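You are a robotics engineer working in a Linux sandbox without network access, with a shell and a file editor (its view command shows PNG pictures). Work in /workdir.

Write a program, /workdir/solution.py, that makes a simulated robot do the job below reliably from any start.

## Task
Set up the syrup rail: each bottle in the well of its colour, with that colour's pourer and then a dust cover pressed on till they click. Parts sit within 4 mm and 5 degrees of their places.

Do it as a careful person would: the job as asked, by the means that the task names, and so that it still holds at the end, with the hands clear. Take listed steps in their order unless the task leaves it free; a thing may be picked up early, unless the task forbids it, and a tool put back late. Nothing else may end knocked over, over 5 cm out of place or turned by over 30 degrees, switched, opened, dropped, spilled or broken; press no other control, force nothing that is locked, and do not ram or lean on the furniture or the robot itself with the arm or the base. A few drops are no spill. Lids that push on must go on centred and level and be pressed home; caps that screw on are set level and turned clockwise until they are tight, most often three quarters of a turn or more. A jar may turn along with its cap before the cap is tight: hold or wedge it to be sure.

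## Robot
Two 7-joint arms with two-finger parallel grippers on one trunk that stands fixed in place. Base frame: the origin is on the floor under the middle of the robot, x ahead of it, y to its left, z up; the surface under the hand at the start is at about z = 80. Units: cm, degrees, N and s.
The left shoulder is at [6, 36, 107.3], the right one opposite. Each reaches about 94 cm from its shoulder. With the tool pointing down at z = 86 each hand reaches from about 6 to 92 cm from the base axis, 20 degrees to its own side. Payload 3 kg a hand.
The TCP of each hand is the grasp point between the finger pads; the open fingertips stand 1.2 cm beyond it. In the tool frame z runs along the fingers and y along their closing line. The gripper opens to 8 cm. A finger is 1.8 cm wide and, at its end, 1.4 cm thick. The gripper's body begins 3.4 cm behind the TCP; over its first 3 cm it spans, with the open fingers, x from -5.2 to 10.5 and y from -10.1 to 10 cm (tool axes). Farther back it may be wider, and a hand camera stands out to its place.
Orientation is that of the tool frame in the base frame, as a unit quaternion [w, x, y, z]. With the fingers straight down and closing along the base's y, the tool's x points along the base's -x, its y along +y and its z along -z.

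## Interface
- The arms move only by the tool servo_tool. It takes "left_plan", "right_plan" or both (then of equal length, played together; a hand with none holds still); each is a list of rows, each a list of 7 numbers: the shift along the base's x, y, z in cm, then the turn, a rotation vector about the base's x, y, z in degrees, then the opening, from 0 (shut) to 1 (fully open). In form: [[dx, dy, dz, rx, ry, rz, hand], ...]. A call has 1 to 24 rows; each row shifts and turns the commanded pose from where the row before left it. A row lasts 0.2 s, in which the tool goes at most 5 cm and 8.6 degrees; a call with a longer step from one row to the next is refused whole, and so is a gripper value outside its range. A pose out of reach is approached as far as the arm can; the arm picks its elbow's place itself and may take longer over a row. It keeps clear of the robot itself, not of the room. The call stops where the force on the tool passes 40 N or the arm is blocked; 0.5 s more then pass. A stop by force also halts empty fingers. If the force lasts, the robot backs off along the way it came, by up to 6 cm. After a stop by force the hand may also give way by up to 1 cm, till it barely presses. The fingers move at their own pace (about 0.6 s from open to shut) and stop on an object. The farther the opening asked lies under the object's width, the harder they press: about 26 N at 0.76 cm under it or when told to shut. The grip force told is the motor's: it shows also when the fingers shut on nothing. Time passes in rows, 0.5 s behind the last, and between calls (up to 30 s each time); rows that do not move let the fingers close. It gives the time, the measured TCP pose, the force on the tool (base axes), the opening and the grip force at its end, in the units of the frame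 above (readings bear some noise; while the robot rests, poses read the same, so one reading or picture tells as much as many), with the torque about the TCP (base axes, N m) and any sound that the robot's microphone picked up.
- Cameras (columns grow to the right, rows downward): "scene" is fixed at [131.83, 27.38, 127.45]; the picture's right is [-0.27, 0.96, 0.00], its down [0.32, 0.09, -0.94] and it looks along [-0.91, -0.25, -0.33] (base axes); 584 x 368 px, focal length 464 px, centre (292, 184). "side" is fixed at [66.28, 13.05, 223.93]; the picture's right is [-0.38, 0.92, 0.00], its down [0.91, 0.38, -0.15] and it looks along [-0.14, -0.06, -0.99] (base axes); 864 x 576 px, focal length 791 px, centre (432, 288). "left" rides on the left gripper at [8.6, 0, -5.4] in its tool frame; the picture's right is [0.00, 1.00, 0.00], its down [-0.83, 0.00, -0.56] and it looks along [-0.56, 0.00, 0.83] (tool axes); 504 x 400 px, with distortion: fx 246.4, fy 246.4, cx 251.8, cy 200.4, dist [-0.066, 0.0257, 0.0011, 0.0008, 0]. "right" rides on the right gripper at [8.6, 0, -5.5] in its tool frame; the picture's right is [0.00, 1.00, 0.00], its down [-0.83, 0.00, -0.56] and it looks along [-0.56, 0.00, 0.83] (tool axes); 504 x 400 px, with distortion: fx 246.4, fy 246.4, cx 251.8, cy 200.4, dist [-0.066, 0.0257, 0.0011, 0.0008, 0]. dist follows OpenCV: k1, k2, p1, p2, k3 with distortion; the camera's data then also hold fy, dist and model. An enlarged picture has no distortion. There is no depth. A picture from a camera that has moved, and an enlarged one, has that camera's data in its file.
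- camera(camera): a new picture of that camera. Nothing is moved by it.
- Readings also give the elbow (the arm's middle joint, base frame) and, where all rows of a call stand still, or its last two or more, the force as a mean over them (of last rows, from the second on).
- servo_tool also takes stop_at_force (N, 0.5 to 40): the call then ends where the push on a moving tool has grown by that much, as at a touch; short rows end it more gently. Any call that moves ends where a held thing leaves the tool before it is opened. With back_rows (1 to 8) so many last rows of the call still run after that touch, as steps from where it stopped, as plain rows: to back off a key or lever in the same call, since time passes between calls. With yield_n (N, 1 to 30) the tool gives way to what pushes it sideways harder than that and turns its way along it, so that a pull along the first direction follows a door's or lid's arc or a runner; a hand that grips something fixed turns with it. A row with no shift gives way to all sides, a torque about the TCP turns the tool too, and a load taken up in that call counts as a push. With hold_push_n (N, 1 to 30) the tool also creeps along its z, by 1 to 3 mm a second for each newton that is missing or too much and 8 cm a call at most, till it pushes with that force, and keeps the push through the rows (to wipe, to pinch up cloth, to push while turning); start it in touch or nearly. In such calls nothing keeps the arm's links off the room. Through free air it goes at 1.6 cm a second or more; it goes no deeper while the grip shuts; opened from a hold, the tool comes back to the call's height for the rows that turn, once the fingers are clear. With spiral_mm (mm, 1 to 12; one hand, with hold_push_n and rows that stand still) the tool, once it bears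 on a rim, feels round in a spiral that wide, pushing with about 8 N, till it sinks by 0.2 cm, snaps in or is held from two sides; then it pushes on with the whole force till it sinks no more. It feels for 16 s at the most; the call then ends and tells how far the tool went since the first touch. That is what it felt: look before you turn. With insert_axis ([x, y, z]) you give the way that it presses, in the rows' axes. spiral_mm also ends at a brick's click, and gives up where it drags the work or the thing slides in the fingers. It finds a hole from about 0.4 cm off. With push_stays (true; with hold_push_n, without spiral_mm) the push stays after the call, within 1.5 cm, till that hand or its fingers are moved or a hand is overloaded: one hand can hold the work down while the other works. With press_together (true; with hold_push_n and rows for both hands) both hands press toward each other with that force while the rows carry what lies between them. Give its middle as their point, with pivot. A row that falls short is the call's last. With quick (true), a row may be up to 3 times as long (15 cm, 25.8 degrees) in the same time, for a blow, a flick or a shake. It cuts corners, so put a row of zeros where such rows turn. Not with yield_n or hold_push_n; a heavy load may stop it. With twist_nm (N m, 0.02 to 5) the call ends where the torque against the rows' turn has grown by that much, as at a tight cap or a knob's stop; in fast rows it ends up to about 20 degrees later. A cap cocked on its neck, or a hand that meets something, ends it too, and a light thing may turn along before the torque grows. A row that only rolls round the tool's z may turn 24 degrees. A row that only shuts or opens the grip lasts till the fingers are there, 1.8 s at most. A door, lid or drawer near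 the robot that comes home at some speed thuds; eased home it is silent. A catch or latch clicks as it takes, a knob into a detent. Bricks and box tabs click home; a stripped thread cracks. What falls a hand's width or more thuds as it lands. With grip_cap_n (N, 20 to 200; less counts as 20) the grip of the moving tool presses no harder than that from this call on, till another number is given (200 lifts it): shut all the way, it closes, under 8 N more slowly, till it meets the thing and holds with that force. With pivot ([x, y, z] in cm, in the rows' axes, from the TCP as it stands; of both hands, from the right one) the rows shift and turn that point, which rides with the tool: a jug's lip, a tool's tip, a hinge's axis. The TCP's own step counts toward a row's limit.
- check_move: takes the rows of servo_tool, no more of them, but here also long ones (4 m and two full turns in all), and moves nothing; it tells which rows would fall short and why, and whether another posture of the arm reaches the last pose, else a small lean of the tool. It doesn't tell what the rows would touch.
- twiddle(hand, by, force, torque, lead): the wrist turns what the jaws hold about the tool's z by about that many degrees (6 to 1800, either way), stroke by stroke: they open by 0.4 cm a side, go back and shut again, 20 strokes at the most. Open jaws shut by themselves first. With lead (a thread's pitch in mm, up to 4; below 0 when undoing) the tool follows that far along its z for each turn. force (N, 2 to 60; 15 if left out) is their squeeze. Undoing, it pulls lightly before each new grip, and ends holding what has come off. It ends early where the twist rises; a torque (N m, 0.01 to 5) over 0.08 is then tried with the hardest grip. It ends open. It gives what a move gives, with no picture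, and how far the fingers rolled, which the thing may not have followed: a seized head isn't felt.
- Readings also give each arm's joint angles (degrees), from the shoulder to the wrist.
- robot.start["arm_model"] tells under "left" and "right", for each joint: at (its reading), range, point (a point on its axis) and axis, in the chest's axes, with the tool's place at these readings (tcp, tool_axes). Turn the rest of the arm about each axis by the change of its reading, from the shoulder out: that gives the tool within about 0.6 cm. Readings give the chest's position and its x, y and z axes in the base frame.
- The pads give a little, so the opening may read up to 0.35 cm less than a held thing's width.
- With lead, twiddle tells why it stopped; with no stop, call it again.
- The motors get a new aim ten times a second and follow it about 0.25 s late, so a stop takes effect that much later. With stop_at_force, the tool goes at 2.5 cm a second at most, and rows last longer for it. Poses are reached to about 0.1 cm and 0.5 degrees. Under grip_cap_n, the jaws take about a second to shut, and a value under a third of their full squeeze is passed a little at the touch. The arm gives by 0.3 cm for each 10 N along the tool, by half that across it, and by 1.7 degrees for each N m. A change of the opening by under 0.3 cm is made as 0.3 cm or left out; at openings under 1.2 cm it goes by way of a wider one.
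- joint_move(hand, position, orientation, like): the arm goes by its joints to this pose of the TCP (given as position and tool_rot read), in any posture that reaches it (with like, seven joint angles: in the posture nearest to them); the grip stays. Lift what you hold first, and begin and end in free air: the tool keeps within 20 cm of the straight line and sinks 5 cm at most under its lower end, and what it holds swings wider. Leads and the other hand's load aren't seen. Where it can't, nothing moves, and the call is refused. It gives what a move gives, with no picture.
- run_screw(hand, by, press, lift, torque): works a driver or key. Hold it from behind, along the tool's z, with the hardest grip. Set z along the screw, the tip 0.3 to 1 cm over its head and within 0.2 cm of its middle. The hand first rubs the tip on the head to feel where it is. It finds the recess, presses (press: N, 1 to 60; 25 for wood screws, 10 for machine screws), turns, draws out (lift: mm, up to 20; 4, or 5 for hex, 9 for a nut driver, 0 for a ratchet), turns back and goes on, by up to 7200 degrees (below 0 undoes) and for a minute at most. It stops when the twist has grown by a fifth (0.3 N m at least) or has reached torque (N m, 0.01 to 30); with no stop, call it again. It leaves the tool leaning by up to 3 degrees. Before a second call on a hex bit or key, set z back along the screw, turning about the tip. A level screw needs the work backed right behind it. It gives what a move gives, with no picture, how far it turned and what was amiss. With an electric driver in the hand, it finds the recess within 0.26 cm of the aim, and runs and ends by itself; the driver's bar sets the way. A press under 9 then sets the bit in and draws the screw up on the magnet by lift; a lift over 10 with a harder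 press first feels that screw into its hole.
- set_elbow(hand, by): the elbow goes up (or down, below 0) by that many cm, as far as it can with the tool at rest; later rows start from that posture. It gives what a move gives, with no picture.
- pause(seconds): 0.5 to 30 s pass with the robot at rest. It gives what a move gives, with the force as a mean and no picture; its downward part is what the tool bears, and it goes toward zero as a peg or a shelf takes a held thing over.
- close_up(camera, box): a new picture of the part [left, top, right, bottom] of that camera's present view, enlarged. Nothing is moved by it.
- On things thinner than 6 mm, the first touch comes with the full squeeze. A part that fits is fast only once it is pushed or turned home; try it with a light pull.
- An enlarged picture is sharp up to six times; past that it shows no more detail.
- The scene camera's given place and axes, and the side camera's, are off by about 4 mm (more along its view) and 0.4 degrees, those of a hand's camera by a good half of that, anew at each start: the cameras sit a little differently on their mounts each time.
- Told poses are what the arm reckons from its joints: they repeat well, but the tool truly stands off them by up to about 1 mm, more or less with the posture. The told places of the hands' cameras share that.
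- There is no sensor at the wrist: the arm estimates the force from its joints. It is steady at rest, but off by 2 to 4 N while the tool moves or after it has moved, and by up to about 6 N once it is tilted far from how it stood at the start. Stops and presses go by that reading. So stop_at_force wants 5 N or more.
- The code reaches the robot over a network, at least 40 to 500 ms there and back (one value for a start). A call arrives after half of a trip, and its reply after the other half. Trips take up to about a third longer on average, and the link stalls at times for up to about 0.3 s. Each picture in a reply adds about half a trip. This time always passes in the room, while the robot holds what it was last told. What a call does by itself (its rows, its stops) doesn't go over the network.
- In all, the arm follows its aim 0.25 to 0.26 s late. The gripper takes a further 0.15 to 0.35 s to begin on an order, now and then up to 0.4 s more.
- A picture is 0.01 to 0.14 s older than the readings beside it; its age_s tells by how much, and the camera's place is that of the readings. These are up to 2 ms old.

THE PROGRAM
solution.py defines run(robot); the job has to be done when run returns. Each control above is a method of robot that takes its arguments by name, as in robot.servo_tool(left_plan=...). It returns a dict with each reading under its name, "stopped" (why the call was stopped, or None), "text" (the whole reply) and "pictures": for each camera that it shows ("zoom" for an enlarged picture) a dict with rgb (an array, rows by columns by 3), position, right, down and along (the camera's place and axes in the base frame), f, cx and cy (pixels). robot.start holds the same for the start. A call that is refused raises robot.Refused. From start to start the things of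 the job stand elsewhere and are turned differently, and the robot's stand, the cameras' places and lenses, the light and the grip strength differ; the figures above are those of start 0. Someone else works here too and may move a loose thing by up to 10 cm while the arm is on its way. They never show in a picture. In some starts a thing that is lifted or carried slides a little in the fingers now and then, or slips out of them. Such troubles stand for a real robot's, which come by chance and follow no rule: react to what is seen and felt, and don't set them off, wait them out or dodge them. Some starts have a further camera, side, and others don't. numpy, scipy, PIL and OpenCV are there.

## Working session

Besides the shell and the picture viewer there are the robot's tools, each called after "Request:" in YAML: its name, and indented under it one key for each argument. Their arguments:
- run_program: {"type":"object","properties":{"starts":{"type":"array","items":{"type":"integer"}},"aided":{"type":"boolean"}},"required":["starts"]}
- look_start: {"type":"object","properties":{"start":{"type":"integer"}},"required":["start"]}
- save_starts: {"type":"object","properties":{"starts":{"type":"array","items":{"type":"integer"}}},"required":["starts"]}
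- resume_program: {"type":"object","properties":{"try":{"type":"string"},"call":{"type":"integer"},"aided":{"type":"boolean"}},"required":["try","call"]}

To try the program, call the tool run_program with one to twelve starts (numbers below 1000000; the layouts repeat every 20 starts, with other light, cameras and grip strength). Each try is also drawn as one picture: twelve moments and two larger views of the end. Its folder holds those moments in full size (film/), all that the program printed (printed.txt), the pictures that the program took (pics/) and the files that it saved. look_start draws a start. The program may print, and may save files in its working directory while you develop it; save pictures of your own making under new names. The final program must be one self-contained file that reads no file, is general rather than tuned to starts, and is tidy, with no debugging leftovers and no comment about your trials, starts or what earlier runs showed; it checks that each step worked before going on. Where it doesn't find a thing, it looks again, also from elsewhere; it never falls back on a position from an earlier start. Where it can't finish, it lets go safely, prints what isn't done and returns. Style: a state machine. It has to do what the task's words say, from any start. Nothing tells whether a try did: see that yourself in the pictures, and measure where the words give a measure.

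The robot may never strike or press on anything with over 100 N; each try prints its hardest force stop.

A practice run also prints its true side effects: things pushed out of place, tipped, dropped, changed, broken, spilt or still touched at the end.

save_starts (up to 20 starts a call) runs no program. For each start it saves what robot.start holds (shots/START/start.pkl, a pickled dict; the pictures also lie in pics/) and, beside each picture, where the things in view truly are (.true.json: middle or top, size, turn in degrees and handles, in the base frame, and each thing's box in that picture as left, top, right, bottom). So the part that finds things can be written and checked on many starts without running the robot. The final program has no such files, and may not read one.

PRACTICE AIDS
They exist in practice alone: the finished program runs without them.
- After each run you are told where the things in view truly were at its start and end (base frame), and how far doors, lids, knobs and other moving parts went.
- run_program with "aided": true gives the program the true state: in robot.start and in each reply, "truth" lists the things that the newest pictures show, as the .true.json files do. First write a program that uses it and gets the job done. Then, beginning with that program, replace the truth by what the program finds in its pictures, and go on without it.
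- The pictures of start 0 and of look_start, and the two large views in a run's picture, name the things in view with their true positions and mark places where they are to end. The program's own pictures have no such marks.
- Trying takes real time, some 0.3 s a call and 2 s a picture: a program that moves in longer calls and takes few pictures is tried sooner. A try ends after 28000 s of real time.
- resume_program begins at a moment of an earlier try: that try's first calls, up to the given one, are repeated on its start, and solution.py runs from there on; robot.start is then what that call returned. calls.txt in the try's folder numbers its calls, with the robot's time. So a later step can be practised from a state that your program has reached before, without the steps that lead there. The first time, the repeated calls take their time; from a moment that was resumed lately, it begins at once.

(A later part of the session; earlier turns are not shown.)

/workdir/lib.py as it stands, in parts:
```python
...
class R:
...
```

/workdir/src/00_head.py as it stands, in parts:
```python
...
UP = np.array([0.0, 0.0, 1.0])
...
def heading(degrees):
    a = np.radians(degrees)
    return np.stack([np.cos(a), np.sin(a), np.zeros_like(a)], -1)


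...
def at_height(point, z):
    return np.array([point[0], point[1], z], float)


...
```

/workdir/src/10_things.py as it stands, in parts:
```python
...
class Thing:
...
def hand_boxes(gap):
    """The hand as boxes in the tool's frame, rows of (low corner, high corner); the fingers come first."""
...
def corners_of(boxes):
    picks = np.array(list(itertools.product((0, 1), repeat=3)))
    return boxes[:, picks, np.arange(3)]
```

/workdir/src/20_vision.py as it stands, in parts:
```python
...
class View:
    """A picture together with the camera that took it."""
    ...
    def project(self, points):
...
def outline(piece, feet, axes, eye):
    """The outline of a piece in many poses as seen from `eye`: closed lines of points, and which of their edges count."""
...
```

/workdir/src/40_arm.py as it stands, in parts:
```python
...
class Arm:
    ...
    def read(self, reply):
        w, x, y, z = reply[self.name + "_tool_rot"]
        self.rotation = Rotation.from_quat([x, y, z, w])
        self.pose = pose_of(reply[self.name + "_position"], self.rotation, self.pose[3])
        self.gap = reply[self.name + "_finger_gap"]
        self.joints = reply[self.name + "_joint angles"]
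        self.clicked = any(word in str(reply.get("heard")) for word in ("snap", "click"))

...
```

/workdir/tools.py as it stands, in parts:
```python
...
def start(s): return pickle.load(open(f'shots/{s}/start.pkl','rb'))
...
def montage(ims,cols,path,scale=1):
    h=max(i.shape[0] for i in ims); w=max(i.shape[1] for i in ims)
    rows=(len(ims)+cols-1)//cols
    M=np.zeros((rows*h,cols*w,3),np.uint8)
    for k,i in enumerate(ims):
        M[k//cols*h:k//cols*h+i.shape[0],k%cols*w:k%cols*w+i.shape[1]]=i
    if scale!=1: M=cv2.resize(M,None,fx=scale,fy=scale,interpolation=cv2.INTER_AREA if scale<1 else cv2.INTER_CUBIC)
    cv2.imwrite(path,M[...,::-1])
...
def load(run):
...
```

View /workdir/v/a.png

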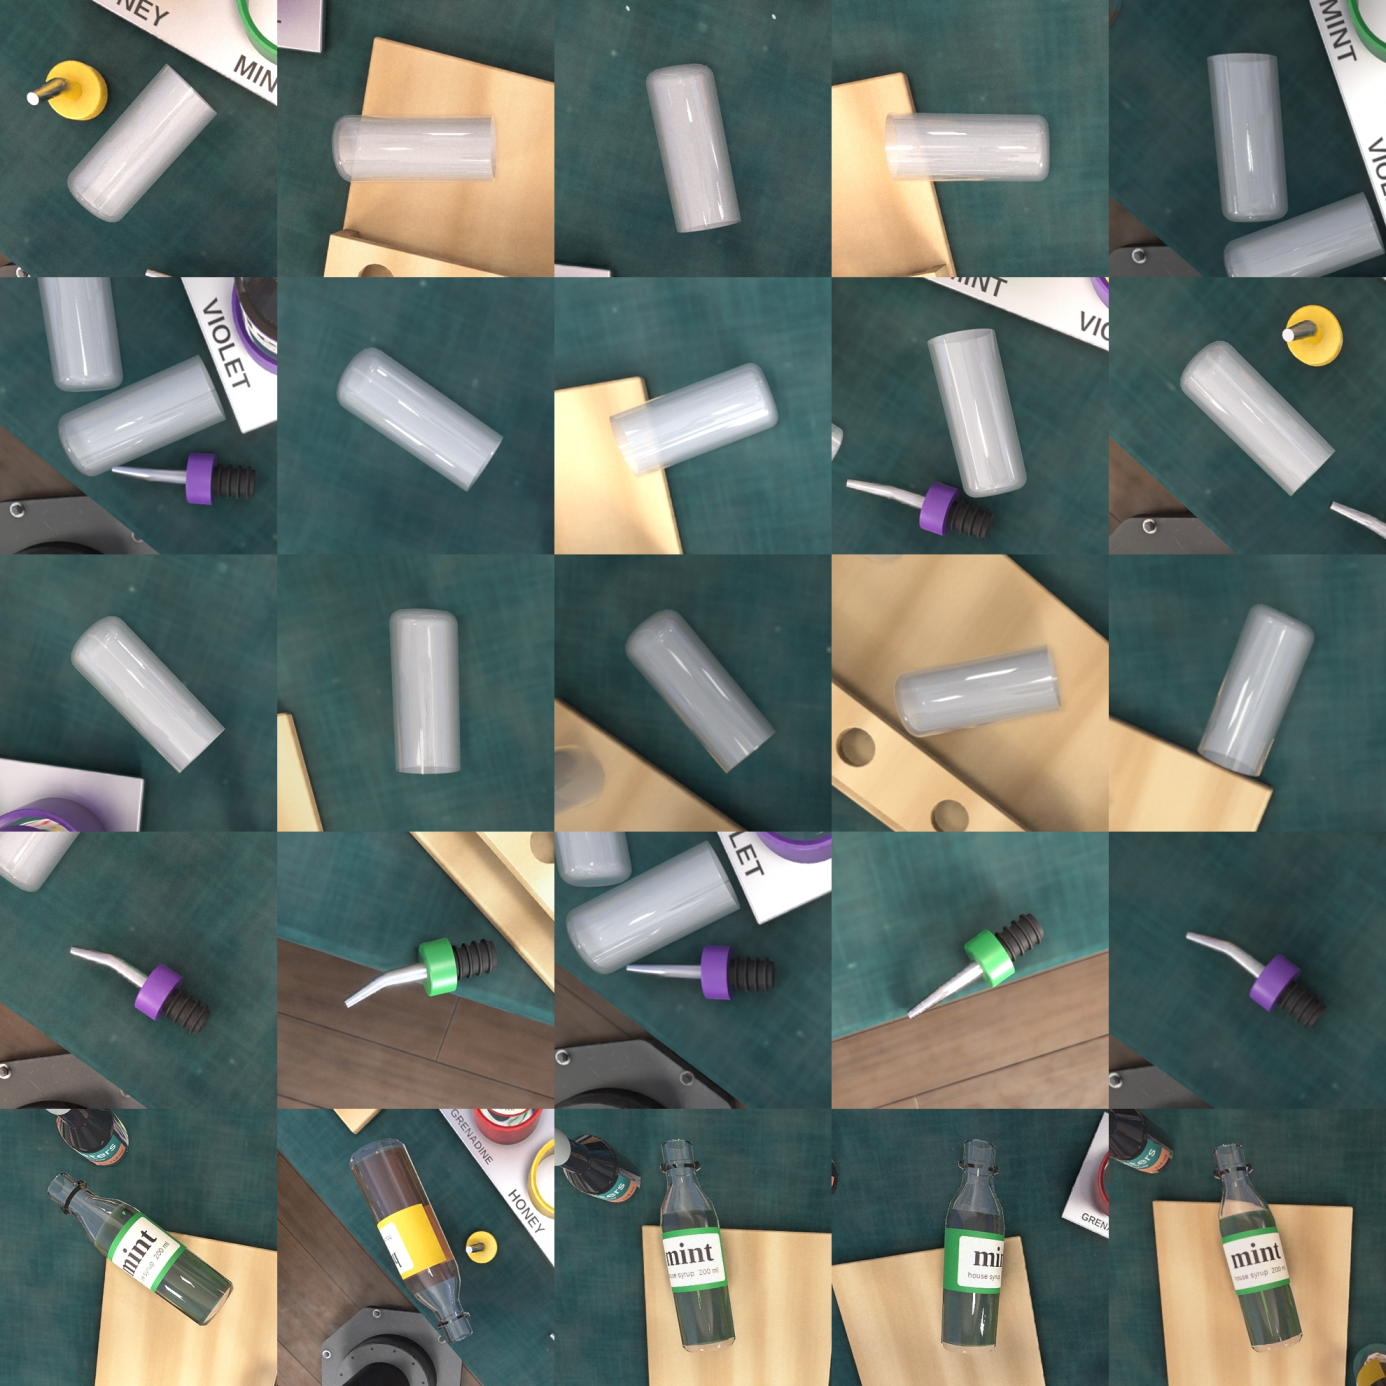

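```bash
cd /workdir && cat src/00_head.py src/10_things.py src/20_vision.py
```

```text
"""Sets up the syrup rail: bottles into their wells, then pourers, then dust covers.

Units are cm, degrees and N in the robot's base frame.  A hand pose is the vector
(x, y, z, yaw, lean_x, lean_y): the fingers point down with the camera towards the
azimuth `yaw`, and are then leaned by the given angles towards +x and +y.
"""
import itertools
from dataclasses import dataclass, field

import cv2
import numpy as np
from scipy import ndimage, optimize
from scipy.sparse.csgraph import dijkstra
from scipy.spatial.transform import Rotation

UP = np.array([0.0, 0.0, 1.0])
TABLE = 80.0


class Trouble(Exception):
    """A step did not go as planned."""


class Dropped(Trouble):
    """The held part left the fingers."""


# ---------------------------------------------------------------- geometry

def unit(v):
    v = np.asarray(v, float)
    return v / np.maximum(np.linalg.norm(v, axis=-1, keepdims=True), 1e-9)


def heading(degrees):
    a = np.radians(degrees)
    return np.stack([np.cos(a), np.sin(a), np.zeros_like(a)], -1)


def azimuth(v):
    v = np.asarray(v, float)
    return np.degrees(np.arctan2(v[..., 1], v[..., 0]))


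def wrap(degrees):
    return (degrees + 180.0) % 360.0 - 180.0


def apart(a, b):
    """Distance between points as seen from above."""
    return np.linalg.norm(np.asarray(a)[..., :2] - np.asarray(b)[..., :2], axis=-1)


def at_height(point, z):
    return np.array([point[0], point[1], z], float)


def leaning(lean):
    lean = np.asarray(lean, float)
    return Rotation.from_rotvec(np.stack([lean[..., 1], -lean[..., 0], 0 * lean[..., 0]], -1), degrees=True)


def attitude(pose):
    """The tool's rotation in a hand pose (or in an array of them)."""
    pose = np.asarray(pose, float)
    yaw = Rotation.from_rotvec(pose[..., 3:4] * UP, degrees=True)
    return leaning(pose[..., 4:6]) * yaw * Rotation.from_rotvec([np.pi, 0, 0])


def pose_of(position, rotation, yaw_near):
    """The hand pose with this position and rotation whose yaw is nearest to `yaw_near`."""
    fingers = rotation.apply(UP)
    lean = unit(fingers[:2]) * np.degrees(np.arccos(np.clip(-fingers[2], -1, 1)))
    yaw = azimuth((leaning(lean).inv() * rotation).apply([1, 0, 0]))
    return np.array([*position, yaw_near + wrap(yaw - yaw_near), *lean])


def pitched(position, yaw, pitch):
    """The hand pose whose fingers lean by `pitch` towards the camera's side."""
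    return np.array([*position, yaw, *(pitch * heading(yaw)[:2])])


def shifted(pose, shift):
    return pose + np.array([*shift, 0, 0, 0])


def placing(pose, tool_point, point):
    """`pose`, shifted so that a point given in the tool's frame comes to `point`."""
    return shifted(pose, point - pose[:3] - attitude(pose).apply(tool_point))


# ---------------------------------------------------------------- the things

COLOURS = ("red", "yellow", "green", "purple")


@dataclass(frozen=True)
class Piece:
    """A convex stretch of a round thing: (radius, height) corners, its paint and its say in a fit."""
    corners: tuple
    paint: str
    weight: float = 1.0
    ends: tuple = (True, True)      # whether its lower and its upper end face show in that paint


@dataclass(frozen=True)
class Kind:
    name: str
    pieces: tuple                   # the first one is what the thing is known by
    stands: tuple                   # the heights of what it may stand on, over the table
    height: float
    radius: float


WELL = Kind("well", (Piece(((2.97, 0), (2.97, 3.8)), "colour"),), (0.8,), 3.8, 2.97)
BOTTLE = Kind("bottle", (Piece(((2.5, 5.2), (2.5, 10.3)), "label", 1.0, (False, False)),
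                         Piece(((2.5, 0.1), (2.5, 11.4), (2.2, 12.5), (1.26, 14.3)), "glass", 1.0, (True, True)),
                         Piece(((1.26, 14.3), (1.26, 17.5)), "glass", 0.3)), (0.0, 0.9), 17.5, 2.5)
POURER = Kind("pourer", (Piece(((1.35, 2.2), (1.35, 3.5)), "colour"),
                         Piece(((0.85, 0), (1.0, 2.2)), "black", 0.6, (True, False)),
                         Piece(((0.41, 3.5), (0.41, 5.6)), "glass", 0.3, (False, False))), (0.0, 1.3), 7.9, 1.35)
COVER = Kind("cover", (Piece(((1.7, 0), (1.7, 7.3), (1.5, 7.85), (1.0, 8.1)), "pale"),), (0.0, 0.9), 8.1, 1.7)


@dataclass(eq=False)
class Thing:
    kind: Kind
    colour: str
    foot: np.ndarray                # the middle of its lower end
    axis: np.ndarray = field(default_factory=UP.copy)
    score: float = 0.0
    bend: float = None              # the azimuth towards which a pourer's spout is bent

    def __str__(self):
        return " ".join(filter(None, (self.colour, self.kind.name)))

    def at(self, height):
        return self.foot + height * self.axis

    @property
    def middle(self):
        return self.at(self.kind.height / 2)

    @property
    def upright(self):
        return self.axis[2] > 0.98


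def hand_boxes(gap):
    """The hand as boxes in the tool's frame, rows of (low corner, high corner); the fingers come first."""
    y = gap / 2
    return np.array([
        [[-0.9, y, -0.7], [0.9, y + 1.4, 1.2]], [[-0.9, -y - 1.4, -0.7], [0.9, -y, 1.2]],
        [[-1.1, y + 0.4, -3.45], [1.1, y + 2.7, -0.7]], [[-1.1, -y - 2.7, -3.45], [1.1, -y - 0.4, -0.7]],
        [[-2.1, -10.1, -5.0], [2.1, 10.1, -3.45]], [[-3.2, -10.3, -10.5], [3.2, 10.3, -5.0]],
        [[-5.2, -1.5, -8.2], [-2.1, 1.5, -4.5]], [[2.1, -1.6, -8.2], [10.6, 1.6, -4.6]],
        [[-5.2, -5.2, -27.0], [5.2, 5.2, -10.5]]])


def corners_of(boxes):
    picks = np.array(list(itertools.product((0, 1), repeat=3)))
    return boxes[:, picks, np.arange(3)]


# ---------------------------------------------------------------- seeing

def ramp(values, zero, one):
    return np.clip((values - zero) / (one - zero), 0, 1)


def paints_of(rgb):
    """Maps of how much each pixel looks like each paint, from 0 to 1."""
    rgb = cv2.GaussianBlur(rgb.astype(np.float32), (0, 0), 0.6)
    log = np.log(rgb + 4)
    u, v, light = log[..., 0] - log[..., 1], log[..., 2] - log[..., 1], rgb.max(-1)
    tint, lit = np.hypot(u, v), ramp(light, 35, 70)
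    paints = {
        "red": ramp(u, 0.3, 0.55) * ramp(v, -0.35, -0.15) * ramp(u - v, 0.15, 0.4) * lit,
        "yellow": ramp(v + 0.5 * u, -0.3, -0.55) * ramp(u, -0.25, -0.08) * ramp(u, 0.6, 0.4) * lit,
        "green": ramp(v, -0.1, -0.28) * ramp(u, -0.1, -0.35) * lit,
        "purple": ramp(v, 0.16, 0.38) * ramp(u, -0.05, 0.12) * ramp(v - u, -0.2, 0) * lit,
        "pale": ramp(tint, 0.38, 0.06) * ramp(light, 60, 110),
        "black": ramp(light, 110, 70) * ramp(u, -0.35, -0.12),
        "cloth": ramp(u, -0.15, -0.25) * ramp(v, -0.25, -0.15) * ramp(light, 25, 40) * ramp(light, 170, 140),
        "wood": ramp(u - v, 0.2, 0.3) * ramp(v, -0.7, -0.6) * ramp(u, 0.45, 0.35) * ramp(u, -0.15, -0.05) * ramp(light, 120, 150),
        "glass": log + 2 * (log - log.mean(-1, keepdims=True))}
    for colour in COLOURS:
        paints["label " + colour] = np.maximum(paints[colour], paints["pale"] * ramp(light, 110, 150))
    return paints


class View:
    """A picture together with the camera that took it."""

    def __init__(self, picture, mount=np.zeros(6), hand=None):
        self.picture = picture
        self.focal = np.array([picture["f"], picture.get("fy", picture["f"])])
        self.centre = np.array([picture["cx"], picture["cy"]])
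        self.dist = np.array(picture.get("dist") or np.zeros(5), float)
        self.remount(mount)
        self.paints, self.blurred = paints_of(picture["rgb"]), {}
        self.paints["seen"] = np.ones(picture["rgb"].shape[:2], np.float32)
        for corners in ([] if hand is None else hand):
            hull = cv2.convexHull(self.project(corners).astype(np.int32))
            cv2.fillConvexPoly(self.paints["seen"], hull, 0)

    def remount(self, mount):
        """Corrects the camera's told place by a shift and a turn in its own axes."""
        axes = np.array([self.picture[key] for key in ("right", "down", "along")], float)
        self.eye = self.picture["position"] + mount[:3] @ axes
        self.axes = Rotation.from_rotvec(mount[3:], degrees=True).as_matrix() @ axes

    def project(self, points):
        local = (points - self.eye) @ self.axes.T
        flat = local[..., :2] / np.maximum(local[..., 2:], 0.5)
        if self.dist.any():
            k1, k2, p1, p2, k3 = self.dist
            r2 = np.minimum(np.sum(flat * flat, -1, keepdims=True), 3.0)
            flat = flat * (1 + r2 * (k1 + r2 * (k2 + r2 * k3)) + 2 * flat @ [[p2], [p1]]) + r2 * [p2, p1]
        return flat * self.focal + self.centre

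    def scale(self, point):
        """Pixels to the cm at a point."""
        return self.focal[0] / max((point - self.eye) @ self.axes[2], 3.0)

    def sample(self, paint, pixels, blur=0.0):
        key = paint, round(blur)
        if key not in self.blurred:
            self.blurred[key] = cv2.GaussianBlur(self.paints[paint], (0, 0), key[1]) if key[1] else self.paints[paint]
        flat = pixels.reshape(-1, 2).astype(np.float32)
        padded = np.resize(flat, (len(flat) // 1024 + 1, 1024, 2))
        values = cv2.remap(self.blurred[key], padded, None, cv2.INTER_LINEAR, borderValue=0)
        return values.reshape(-1, *values.shape[2:])[:len(flat)].reshape(pixels.shape[:-1] + values.shape[2:])


def outline(piece, feet, axes, eye):
    """The outline of a piece in many poses as seen from `eye`: closed lines of points, and which of their edges count."""
    corners = np.array(piece.corners, float)
    rise = np.sum((eye - feet) * axes, -1, keepdims=True)
    across = eye - feet - rise * axes
    facing = unit(across + 1e-6)
    slopes = np.diff(corners[:, 0]) / np.diff(corners[:, 1])
    limit = (corners[:-1, 0] + slopes * (rise - corners[:-1, 1])) / (np.linalg.norm(across, axis=-1, keepdims=True) + 1e-6)
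    lower = np.pi * (rise < corners[0, 1]) * piece.ends[0]
    upper = np.pi * (rise > corners[-1, 1]) * piece.ends[1]
    angles = np.repeat(np.concatenate([lower, np.arccos(np.clip(limit, -1, 1)), upper], -1), 2, -1)[:, 1:-1]
    steps = np.arange(0, angles.shape[1] - 0.99, 1 / 6)
    blend = np.maximum(0, 1 - abs(steps[:, None] - np.arange(angles.shape[1])))
    angles, shape = angles @ blend.T, blend @ np.repeat(corners, 2, 0)
    angles, shape = np.concatenate([angles, -angles[:, ::-1]], -1), np.concatenate([shape, shape[::-1]])
    rim = np.cos(angles)[..., None] * facing[:, None] + np.sin(angles)[..., None] * np.cross(axes, facing)[:, None]
    points = feet[:, None] + shape[:, 1:] * axes[:, None] + shape[:, :1] * rim
    return points, abs(np.sin((angles[:, 1:] + angles[:, :-1]) / 2)) > 1e-6


def paint_of(piece, colour):
    return {"colour": colour, "label": "label %s" % colour}.get(piece.paint, piece.paint)


def match(kind, colour, feet, axes, views, slack):
    """How well each pose's outline lies on edges in the views, within `slack` cm: from about 0 to 1."""
    total, weights = np.zeros(len(feet)), np.zeros(len(feet))
    for view, piece in itertools.product(views, kind.pieces):
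        points, counts = outline(piece, feet, axes, view.eye)
        pixels = view.project(points)
        edges, middles = np.diff(pixels, axis=1), (pixels[:, 1:] + pixels[:, :-1]) / 2
        scale = view.scale(feet.mean(0) + axes.mean(0) * piece.corners[-1][1])
        reach = max(slack * scale, 1.0)
        inward = reach * unit(edges[..., ::-1] * [1, -1])
        inside, outside = (view.sample(paint_of(piece, colour), middles + sign * inward, reach / 2) for sign in (1, -1))
        if piece.paint == "glass":
            contrast = np.tanh(np.linalg.norm(inside - outside, axis=-1) / 1.2)
        else:
            contrast = np.tanh(1.6 * (inside - outside))
        seen = np.minimum(view.sample("seen", middles + inward), view.sample("seen", middles - inward))
        lengths = piece.weight * counts * np.linalg.norm(edges, axis=-1)
        lengths /= np.maximum(lengths.sum(1, keepdims=True) / piece.weight, 2 * piece.corners[0][0] * scale)
        total += np.sum(lengths * seen * contrast, 1)
        weights += np.sum(lengths * (0.75 * seen + 0.25), 1)
    return total / np.maximum(weights, 1e-6)


def climb(score, spread, slacks, count=60):
    """Searches round zero, ever more finely, for the parameters with the best `score(parameters, slack)`."""
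    random = np.random.default_rng(0)
    best, spread = np.zeros(len(spread)), np.array(spread, float)
    for slack in slacks:
        tries = best + spread * random.standard_normal((count, len(spread)))
        tries[0] = best
        good = tries[np.argsort(-score(tries, slack))[:count // 7]]
        best, spread = good.mean(0), 0.35 * spread + 0.65 * np.sqrt(np.mean((good - best) ** 2, 0) + 0.5 * (good.mean(0) - best) ** 2)
    return best, score(best[None], slacks[-1])[0]


def refine(thing, views, spread=(0.5, 0.5, 0), turn=0.0, slack=0.12):
    """The pose near the thing's that fits the views best; `spread` (cm) and `turn` (degrees) say how far to seek."""
    pivot = np.mean(thing.kind.pieces[0].corners, 0)[1]

    def poses(steps):
        axes = Rotation.from_rotvec(steps[:, 3:], degrees=True).apply(thing.axis)
        return thing.at(pivot) + steps[:, :3] - pivot * axes, axes

    def score(steps, now):
        return match(thing.kind, thing.colour, *poses(steps), views, now)

    slacks = np.r_[np.geomspace(max(0.7 * max(spread), slack), slack, 10 if turn else 6), [slack] * (6 if turn else 3)]
    best, value = climb(score, [*spread, turn, turn, turn], slacks, 84 if turn else 56)
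    feet, axes = poses(best[None])
    return Thing(thing.kind, thing.colour, feet[0], axes[0], value)
```

```bash
cd /workdir && cat src/40_arm.py dv.py dev_rec.py dev_util.py tools.py
```

```text
# ---------------------------------------------------------------- the arms

class Arm:
    """One arm: its readings, its moves and a model of its posture."""

    UPPER, FORE, FORE_BEND, WRIST_BACK, WRIST_ASIDE = 32.66, 39.28, np.radians(12.1), 20.7, 8.8

    def __init__(self, robot, name):
        self.robot, self.name = robot, name
        self.side = 1 if name == "left" else -1
        start = robot.start
        self.shoulder = np.array(start["chest position"]) + start["arm_model"][name]["point"][0]
        self.roll_range = start["arm_model"][name]["range"][6]
        self.pose = np.array([0, 0, 0, 180.0 * self.side, 0, 0])
        self.read(start)
        self.opening = min(self.gap, 8.0)

    def read(self, reply):
        w, x, y, z = reply[self.name + "_tool_rot"]
        self.rotation = Rotation.from_quat([x, y, z, w])
        self.pose = pose_of(reply[self.name + "_position"], self.rotation, self.pose[3])
        self.gap = reply[self.name + "_finger_gap"]
        self.joints = reply[self.name + "_joint angles"]
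        self.clicked = any(word in str(reply.get("heard")) for word in ("snap", "click"))

    def bearing(self, point):
        """The azimuth of a point as seen from the shoulder."""
        return azimuth(np.asarray(point)[..., :2] - self.shoulder[:2])

    def point(self, tool_point):
        return self.pose[:3] + self.rotation.apply(tool_point)

    def posture(self, poses):
        """Wrist, elbow, stretch and the three wrist angles for an array of poses, with the elbow up."""
        fingers = attitude(poses).apply(UP)
        flange = poses[:, :3] - self.WRIST_BACK * fingers - self.shoulder
        forearm = unit(unit(flange * [1, 1, 0]) - 0.3 * UP)
        for _ in range(8):
            aside = unit(forearm - fingers * np.sum(forearm * fingers, 1, keepdims=True))
            wrist = flange - self.WRIST_ASIDE * aside
            stretch = np.linalg.norm(wrist, axis=1)
            corner = np.arccos(np.clip((self.FORE ** 2 + stretch ** 2 - self.UPPER ** 2) / (2 * self.FORE * stretch), -1, 1))
            slope = (np.arcsin(wrist[:, 2] / stretch) - corner)[:, None]
            outward = unit(wrist * [1, 1, 0])
            forearm = outward * np.cos(slope - self.FORE_BEND) + UP * np.sin(slope - self.FORE_BEND)
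        elbow = wrist - self.FORE * (outward * np.cos(slope) + UP * np.sin(slope))
        twist = np.degrees(np.arccos(np.clip(np.sum(unit(np.cross(forearm, fingers)) * np.cross(UP, outward), 1), -1, 1)))
        bend = np.degrees(np.arccos(np.clip(np.sum(forearm * fingers, 1), -1, 1)))
        neutral = azimuth(outward) + wrap(azimuth(leaning(poses[:, 4:]).inv().apply(aside)) - azimuth(outward))
        roll = self.side * (poses[:, 3] - neutral) - 180
        return wrist + self.shoulder, elbow + self.shoulder, stretch, twist, bend, roll

    def rows(self, pose, goal, speed):
        count = int(max(1, np.ceil(np.linalg.norm(goal[:3] - pose[:3]) / (0.2 * speed)),
                        np.ceil((abs(goal[3] - pose[3]) + np.linalg.norm(goal[4:] - pose[4:])) / 8)))
        poses = np.linspace(pose, goal, count + 1)
        turns = attitude(poses)
        turns = (turns[1:] * turns[:-1].inv()).as_rotvec(degrees=True)
        return np.column_stack([np.diff(poses[:, :3], axis=0), turns, np.full(count, self.opening / 8)]).tolist()

    def move(self, *goals, speed=20.0, force=None, rest=0):
        """Goes through the poses at `speed` (cm/s).  Returns whether a touch of `force` ended the move."""
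        rows, poses = [], [self.pose, *goals]
        for pose, goal in zip(poses, goals):
            rows += self.rows(pose, goal, speed)
        rows += [[0, 0, 0, 0, 0, 0, self.opening / 8]] * rest
        for first in range(0, len(rows), 20):
            if self.servo(rows[first:first + 20], **({"stop_at_force": force} if force else {})):
                if force:
                    return True
                raise Trouble("the %s hand met something" % self.name)
        return False

    def servo(self, rows, **options):
        reply = self.robot.servo_tool(**{self.name + "_plan": rows}, **options)
        self.read(reply)
        if "left the tool" in (reply["stopped"] or ""):
            raise Dropped("the part slipped out of the %s hand" % self.name)
        if any("out of reach" in key for key in reply):
            raise Trouble("the %s arm fell short" % self.name)
        return bool(reply["stopped"])

    def set_opening(self, opening):
        self.opening = min(opening, 8.0)
        self.move(rest=3)


import glob,time,sys
from tools import load,montage,start,truth
for f in sorted(glob.glob('src/*.py')): exec(compile(open(f).read(),f,'exec'))
def rot_q(q): return Rotation.from_quat([q[1],q[2],q[3],q[0]])
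def mkview(d,mount=np.zeros(6)):
    hand=None
    if d['h'] in('left','right'): hand=np.array(d['pos'])+corners_of(hand_boxes(d['gap'])[:5]+np.array([-.1,.1])[:,None])@rot_q(d['rot']).as_matrix().T
    return View(d['p'],mount,hand)
NAMES={'grenadine':'red','honey':'yellow','mint':'green','violet':'purple'}
def true_things(T):
    out=[]
    for t in T:
        n=t['name']; c=np.array(t['centre'])
        if n=='syrup rail':
            for k,col in zip((-1.5,-.5,.5,1.5),COLOURS): out.append(Thing(WELL,col,at_height(c+k*7.95*heading(t['yaw']),80.8)))
            continue
        if n.endswith('syrup bottle'): kind,col=BOTTLE,NAMES[n.split()[0]]
        elif n.endswith(' pourer'): kind,col=POURER,n.split()[0]
        elif 'dust cover' in n: kind,col=COVER,None
        else: continue
        th=Thing(kind,col,c-UP*kind.height/2); th.t=t; th.c=c; out.append(th)
    return out
def draw(view,things,colour=(255,0,255)):
    im=view.picture['rgb'].copy()
    for t in things:
        for p in t.kind.pieces:
            P,c=outline(p,t.foot[None],t.axis[None],view.eye); q=view.project(P)[0]
            for i in np.nonzero(c[0])[0]: cv2.line(im,tuple((q[i]*16).astype(int).tolist()),tuple((q[i+1]*16).astype(int).tolist()),colour,1,cv2.LINE_AA,4)
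    return im
R9=[f'009_start{s}' for s in (8,9,10,14,15,16,18,19)]; R12=[f'012_start{s}' for s in (21,22,23,25,26,27)]
import pickle as _pk
class Recorder:
    """dev only: logs calls, keeps pictures with truth"""
    def __init__(s,robot):
        s._r=robot; s.start=robot.start; s.Refused=robot.Refused; s.tag=''; s.n=0; s.truth=robot.start.get('truth'); s.t=0
        s.L=open('log.txt','w'); s.D=open('data.pkl','wb')
    def log(s,*a):
        print('%6.1f #%d'%(s.t,s.n),*[np.round(x,2).tolist() if isinstance(x,(np.ndarray,float)) else x for x in a],file=s.L,flush=True)
    def __getattr__(s,name):
        f=getattr(s._r,name)
        def call(**k):
            s.n+=1; rep=f(**k); s.t=rep.get('t',s.t)
            if rep.get('pictures'):
                s.truth=rep.get('truth',s.truth)
                for key,p in rep['pictures'].items():
                    p=dict(p); p['png']=cv2.imencode('.jpg',p.pop('rgb'),[cv2.IMWRITE_JPEG_QUALITY,98,cv2.IMWRITE_JPEG_SAMPLING_FACTOR,cv2.IMWRITE_JPEG_SAMPLING_FACTOR_444])[1]
                    h=k.get('camera')
                    _pk.dump(dict(tag=s.tag,n=s.n,h=h,key=key,p=p,truth=rep.get('truth'),pos=rep.get(h+'_position'),rot=rep.get(h+'_tool_rot'),gap=rep.get(h+'_finger_gap')),s.D); s.D.flush()
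            sh=[v for k_,v in rep.items() if 'reach' in k_]
            if sh or rep.get('heard') or (rep.get('stopped') and 'changed by' not in rep['stopped']): s.log('   !',(rep.get('stopped') or '')[:90],rep.get('heard',''),str(sh or '')[:120])
            for h in('left','right'):
                if h+'_plan' in k: print(h,rep[h+'_position'],rep[h+'_tool_rot'],rep[h+'_joint angles'],sep=';',file=s.__dict__.setdefault('J',open('joints.txt','a')),flush=True)
            return rep
        return call
def th(r,name): return [t for t in r.truth if name in t['name']]
def near(r,name,p):
    L=th(r,name); return min(L,key=lambda t:apart(t['centre'],p)) if L else None
def st_(t): return None if t is None else (t['centre'],t['yaw'],t['tilt'],t['foot_top_z'][0])
from numpy.random import default_rng
def proj(p,X):
    d=np.asarray(X,float)-p['position']; z=d@np.asarray(p['along']); x=d@np.asarray(p['right'])/z; y=d@np.asarray(p['down'])/z
    k1,k2,p1,p2,k3=p['dist']; q=x*x+y*y; g=1+k1*q+k2*q*q
    return np.array([p['cx']+p['f']*x*g,p['cy']+p['fy']*y*g]),z
def shot(r,a,tag,X=None,rad=None):
    r.tag=tag; p=r.camera(camera=a.name)['pictures'][a.name]
    if rad:
        c,z=proj(p,X); q=rad*p['f']/z
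        if 0<c[0]<504 and 0<c[1]<400: r.close_up(camera=a.name,box=[int(max(0,c[0]-q)),int(max(0,c[1]-q)),int(min(504,c[0]+q)),int(min(400,c[1]+q))])
import pickle,json,glob,numpy as np
def truth(s):
    out={}
    L=[]
    for f in sorted(glob.glob(f'shots/{s}/pics/*.true.json')):
        for t in json.load(open(f))['things']:
            key=(t['name'],tuple(t['centre']))
            if key not in out: out[key]=t
    return list(out.values())
def start(s): return pickle.load(open(f'shots/{s}/start.pkl','rb'))
import cv2
def montage(ims,cols,path,scale=1):
    h=max(i.shape[0] for i in ims); w=max(i.shape[1] for i in ims)
    rows=(len(ims)+cols-1)//cols
    M=np.zeros((rows*h,cols*w,3),np.uint8)
    for k,i in enumerate(ims):
        M[k//cols*h:k//cols*h+i.shape[0],k%cols*w:k%cols*w+i.shape[1]]=i
    if scale!=1: M=cv2.resize(M,None,fx=scale,fy=scale,interpolation=cv2.INTER_AREA if scale<1 else cv2.INTER_CUBIC)
    cv2.imwrite(path,M[...,::-1])
from lib import project
def ray(p,uv):
    uv=np.atleast_2d(np.asarray(uv,float))
    x=(uv[:,0]-p['cx'])/p['f']; y=(uv[:,1]-p['cy'])/p.get('fy',p['f'])
    if p.get('dist') is not None:
        n=cv2.undistortPoints(np.stack([x,y],-1)[:,None],np.eye(3),np.array(p['dist'],float))[:,0]; x,y=n.T
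    return x[:,None]*np.array(p['right'])+y[:,None]*np.array(p['down'])+np.array(p['along'])
def onz(p,uv,z):
    d=ray(p,uv); return np.array(p['position'])+d*((z-p['position'][2])/d[:,2])[:,None]
def ortho(p,c,z,half,res=0.02):
    g=np.arange(-half,half+1e-6,res)
    X=np.stack([c[0]+g[:,None]+0*g[None],c[1]+g[None]+0*g[:,None],np.full((len(g),len(g)),z)],-1)
    uv=project(p,X).astype(np.float32)
    return cv2.remap(p['rgb'],uv[...,0],uv[...,1],cv2.INTER_LINEAR)
def vert(p,c,half,z0,z1,res=0.02):
    d=np.array(c[:2])-p['position'][:2]; d/=np.linalg.norm(d); s=np.array([d[1],-d[0]])
    g=np.arange(-half,half+1e-6,res); zz=np.arange(z1,z0,-res)
    X=np.zeros((len(zz),len(g),3)); X[...,0]=c[0]+s[0]*g; X[...,1]=c[1]+s[1]*g; X[...,2]=zz[:,None]
    uv=project(p,X).astype(np.float32)
    return cv2.remap(p['rgb'],uv[...,0],uv[...,1],cv2.INTER_LINEAR)
def grid(im,step):
    im=im.copy(); im[::step,::2]=(0,255,255); im[::2,::step]=(0,255,255); return im
def load(run):
    out=[]
    with open(f'runs/{run}/data.pkl','rb') as f:
        while True:
            try: d=pickle.load(f)
            except EOFError: break
            d['p']['rgb']=cv2.imdecode(d['p'].pop('png'),1); out.append(d)
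    return out
```

```bash
cd /workdir; ls; ls runs
```

```text
colstat.py
dev_rec.py
dev_util.py
dv.py
e1.py
e2.py
e3.py
e4.py
e5.py
e6.py
e7.py
e8.py
lib.py
pics
runs
shots
solution.py
src
start0
tools.py
v
002_start4
003_start11
004_start11
005_start12
006_start11
007_start11
008_start0
008_start1
008_start13
008_start17
008_start2
008_start3
008_start4
008_start5
008_start6
008_start7
009_start10
009_start14
009_start15
009_start16
009_start18
009_start19
009_start8
009_start9
010_start0
011_start0
012_start21
012_start22
012_start23
012_start25
012_start26
012_start27
```

```bash
cd /workdir && cat > dv.py <<'EOF'
import glob,time,sys
from tools import load,montage,start,truth
for f in sorted(glob.glob('src/*.py')): exec(compile(open(f).read(),f,'exec'))
def rot_q(q): return Rotation.from_quat([q[1],q[2],q[3],q[0]])
CAMT=np.array([[0,1,0],[-0.829,0,-0.559],[-0.559,0,0.829]])
def tool_of(d):
    if d.get('pos') is not None: return np.array(d['pos']),rot_q(d['rot']).as_matrix()
    A=np.array([d['p'][k] for k in('right','down','along')],float)
    return None,A
def mkview(d,mount=np.zeros(6),wide=None,gap=None):
    hand=None
    if d['h'] in('left','right'):
        if d.get('pos') is not None: pos,R=np.array(d['pos']),rot_q(d['rot']).as_matrix()
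        else:
            p=(wide or d)['p']; A=np.array([p[k] for k in('right','down','along')],float); R=A.T@CAMT; pos=p['position']-R@[8.6,0,-5.45]
        hand=pos+corners_of(hand_boxes(gap or d.get('gap') or 8)[:4]+np.array([-.1,.1])[:,None])@R.T
    return View(d['p'],mount,hand)
NAMES={'grenadine':'red','honey':'yellow','mint':'green','violet':'purple'}
def true_things(T):
    out=[]
    for t in T:
        n=t['name']; c=np.array(t['centre'])
        if n=='syrup rail':
            for k,col in zip((-1.5,-.5,.5,1.5),COLOURS): out.append(Thing(WELL,col,at_height(c+k*7.95*heading(t['yaw']),80.8)))
            continue
        if n.endswith('syrup bottle'): kind,col=BOTTLE,NAMES[n.split()[0]]
        elif n.endswith(' pourer'): kind,col=POURER,n.split()[0]
        elif 'dust cover' in n: kind,col=COVER,None
        else: continue
        th=Thing(kind,col,c-UP*kind.height/2); th.t=t; th.c=c; out.append(th)
    return out
def draw(view,things,colour=(255,0,255),im=None):
    im=view.picture['rgb'].copy() if im is None else im
    for t in things:
        for p in t.kind.pieces:
            P,c=outline(p,t.foot[None],t.axis[None],view.eye); q=view.project(P)[0]
            for i in np.nonzero(c[0])[0]: cv2.line(im,tuple((q[i]*16).astype(int).tolist()),tuple((q[i+1]*16).astype(int).tolist()),colour,1,cv2.LINE_AA,4)
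    return im
R9=[f'009_start{s}' for s in (8,9,10,14,15,16,18,19)]; R12=[f'012_start{s}' for s in (21,22,23,25,26,27)]
EOF
cat > t1.py <<'EOF'
from dv import *
D=load(R9[0])
for i,d in enumerate(D): print(i,d['tag'],d['h'],d['key'],end=' | ')
print()
print(D[0]['truth'][0])
print({k:v for k,v in D[0]['p'].items() if k!='rgb'})
print({k:v for k,v in D[-5]['p'].items() if k!='rgb'})
s=start(0); print(s.keys())
for k in s['pictures']: print(k,{a:b for a,b in s['pictures'][k].items() if a!='rgb'})
EOF
python t1.py
```

```text
0 cal left left | 1 cal left left | 2 cal left left | 3 cal left left | 4 cal left left | 5 survey left left | 6 cal right right | 7 cal right right | 8 cal right right | 9 cal right right | 10 cal right right | 11 survey right right | 12 survey left left | 13 bottle left left | 14 bottle left zoom | 15 bottle gripped left left | 16 bottle held left left | 17 bottle left left | 18 bottle left zoom | 19 bottle gripped left left | 20 bottle held left left | 21 bottle left left | 22 bottle left zoom | 23 bottle gripped left left | 24 bottle held left left | 25 bottle left left | 26 bottle left zoom | 27 bottle gripped left left | 28 bottle held left left | 29 pourer right right | 30 pourer right zoom | 31 pourer gripped right right | 32 mouth right right | 33 mouth right zoom | 34 pourer right right | 35 pourer right zoom | 36 pourer gripped right right | 37 mouth right right | 38 mouth right zoom | 39 pourer right right | 40 pourer right zoom | 41 pourer gripped right right | 42 mouth right right | 43 mouth right zoom | 44 pourer right right | 45 pourer right zoom | 46 pourer gripped right right | 47 mouth right right | 48 mouth right zoom | 49 cover right right | 50 cover right zoom | 51 cover gripped right right | 52 collar right right | 53 collar right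 zoom | 54 cover right right | 55 cover right zoom | 56 cover gripped right right | 57 collar right right | 58 collar right zoom | 59 cover right right | 60 cover right zoom | 61 cover gripped right right | 62 collar right right | 63 collar right zoom | 64 cover right right | 65 cover right zoom | 66 cover gripped right right | 67 collar right right | 68 collar right zoom | 69 end right right | 
{'name': 'syrup rail', 'centre': [60.3, 4.0, 82.3], 'size': [33.0, 9.6, 4.6], 'yaw': -96.0, 'tilt': 0, 'foot_top_z': [80.0, 84.6]}
{'position': array([ 50.18,   8.12, 117.47]), 'right': array([-2.e-04,  1.e+00, -4.e-04]), 'down': array([8.275e-01, 4.000e-04, 5.616e-01]), 'along': array([ 5.616e-01, -2.000e-04, -8.275e-01]), 'f': 246.4, 'cx': 251.8, 'cy': 200.4, 'fy': 246.4, 'dist': array([-0.066 ,  0.0257,  0.0011,  0.0008,  0.    ]), 'model': 'radial', 'age_s': 0.023}
{'position': array([ 61.94, -37.61, 102.39]), 'right': array([ 0.12  , -0.9928,  0.0019]), 'down': array([-0.9927, -0.1201, -0.0135]), 'along': array([ 1.360e-02, -2.000e-04, -9.999e-01]), 'f': 819.2, 'cx': 249.7, 'cy': 192.5, 'age_s': 0.051}
dict_keys(['stopped', 'text', 't', 'left_position', 'left_tool_rot', 'left_ft_force', 'left_wrist_torque', 'left_finger_gap', 'left_gripper_force', 'left_joint angles', 'left_elbow', 'right_position', 'right_tool_rot', 'right_ft_force', 'right_wrist_torque', 'right_finger_gap', 'right_gripper_force', 'right_joint angles', 'right_elbow', 'chest position', 'chest axes', 'pictures', 'arm_model'])
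scene {'position': array([131.83,  27.38, 127.45]), 'right': array([-0.2683,  0.9633,  0.    ]), 'down': array([ 0.3202,  0.0892, -0.9431]), 'along': array([-0.9086, -0.2531, -0.3324]), 'f': 464.5, 'cx': 292.0, 'cy': 184.0, 'age_s': 0.046}
right {'position': array([ 40.69, -32.9 , 119.36]), 'right': array([-3.e-04,  1.e+00,  6.e-04]), 'down': array([ 8.270e-01, -1.000e-04,  5.623e-01]), 'along': array([ 5.623e-01,  6.000e-04, -8.270e-01]), 'f': 246.4, 'cx': 251.8, 'cy': 200.4, 'fy': 246.4, 'dist': array([-0.066 ,  0.0257,  0.0011,  0.0008,  0.    ]), 'model': 'radial', 'age_s': 0.043}
left {'position': array([ 41.95,  17.87, 117.98]), 'right': array([5.e-04, 1.e+00, 0.e+00]), 'down': array([ 8.266e-01, -4.000e-04,  5.627e-01]), 'along': array([ 5.627e-01, -3.000e-04, -8.266e-01]), 'f': 246.4, 'cx': 251.8, 'cy': 200.4, 'fy': 246.4, 'dist': array([-0.066 ,  0.0257,  0.0011,  0.0008,  0.    ]), 'model': 'radial', 'age_s': 0.053}
side {'position': array([ 66.28,  13.05, 223.93]), 'right': array([-0.3838,  0.9234,  0.    ]), 'down': array([ 0.9133,  0.3796, -0.1477]), 'along': array([-0.1364, -0.0567, -0.989 ]), 'f': 791.3, 'cx': 432.0, 'cy': 288.0, 'age_s': 0.027}
```

```bash
cd /workdir && cat > t1.py <<'EOF'
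from dv import *
D=load(R9[0])
ims=[]
for i in (2,4,11,12,13,14,30,33,50,53,63,69):
    d=D[i]; w=D[i-1] if d['key']=='zoom' else d
    v=mkview(d,wide=w,gap=8 if i not in(33,53,63) else 3.4)
    im=draw(v,true_things(d['truth']))
    im[v.paints['seen']==0]//=2
    ims.append(im)
montage(ims,4,'v/b1.png',0.9)
EOF
python t1.py
```

```text
Traceback (most recent call last):
  File "/workdir/t1.py", line 6, in <module>
    v=mkview(d,wide=w,gap=8 if i not in(33,53,63) else 3.4)
  File "/workdir/dv.py", line 17, in mkview
    return View(d['p'],mount,hand)
  File "src/20_vision.py", line 35, in __init__
    self.dist = np.array(picture.get("dist") or np.zeros(5), float)
                         ^^^^^^^^^^^^^^^^^^^^^^^^^^^^^^^^^^
ValueError: The truth value of an array with more than one element is ambiguous. Use a.any() or a.all()
```

```bash
cd /workdir && sed -i 's/np.array(picture.get("dist") or np.zeros(5), float)/np.array(picture.get("dist", np.zeros(5)), float)/' src/20_vision.py && rm -f v/b1.png && python t1.py && echo ok
```

```text
ok
```

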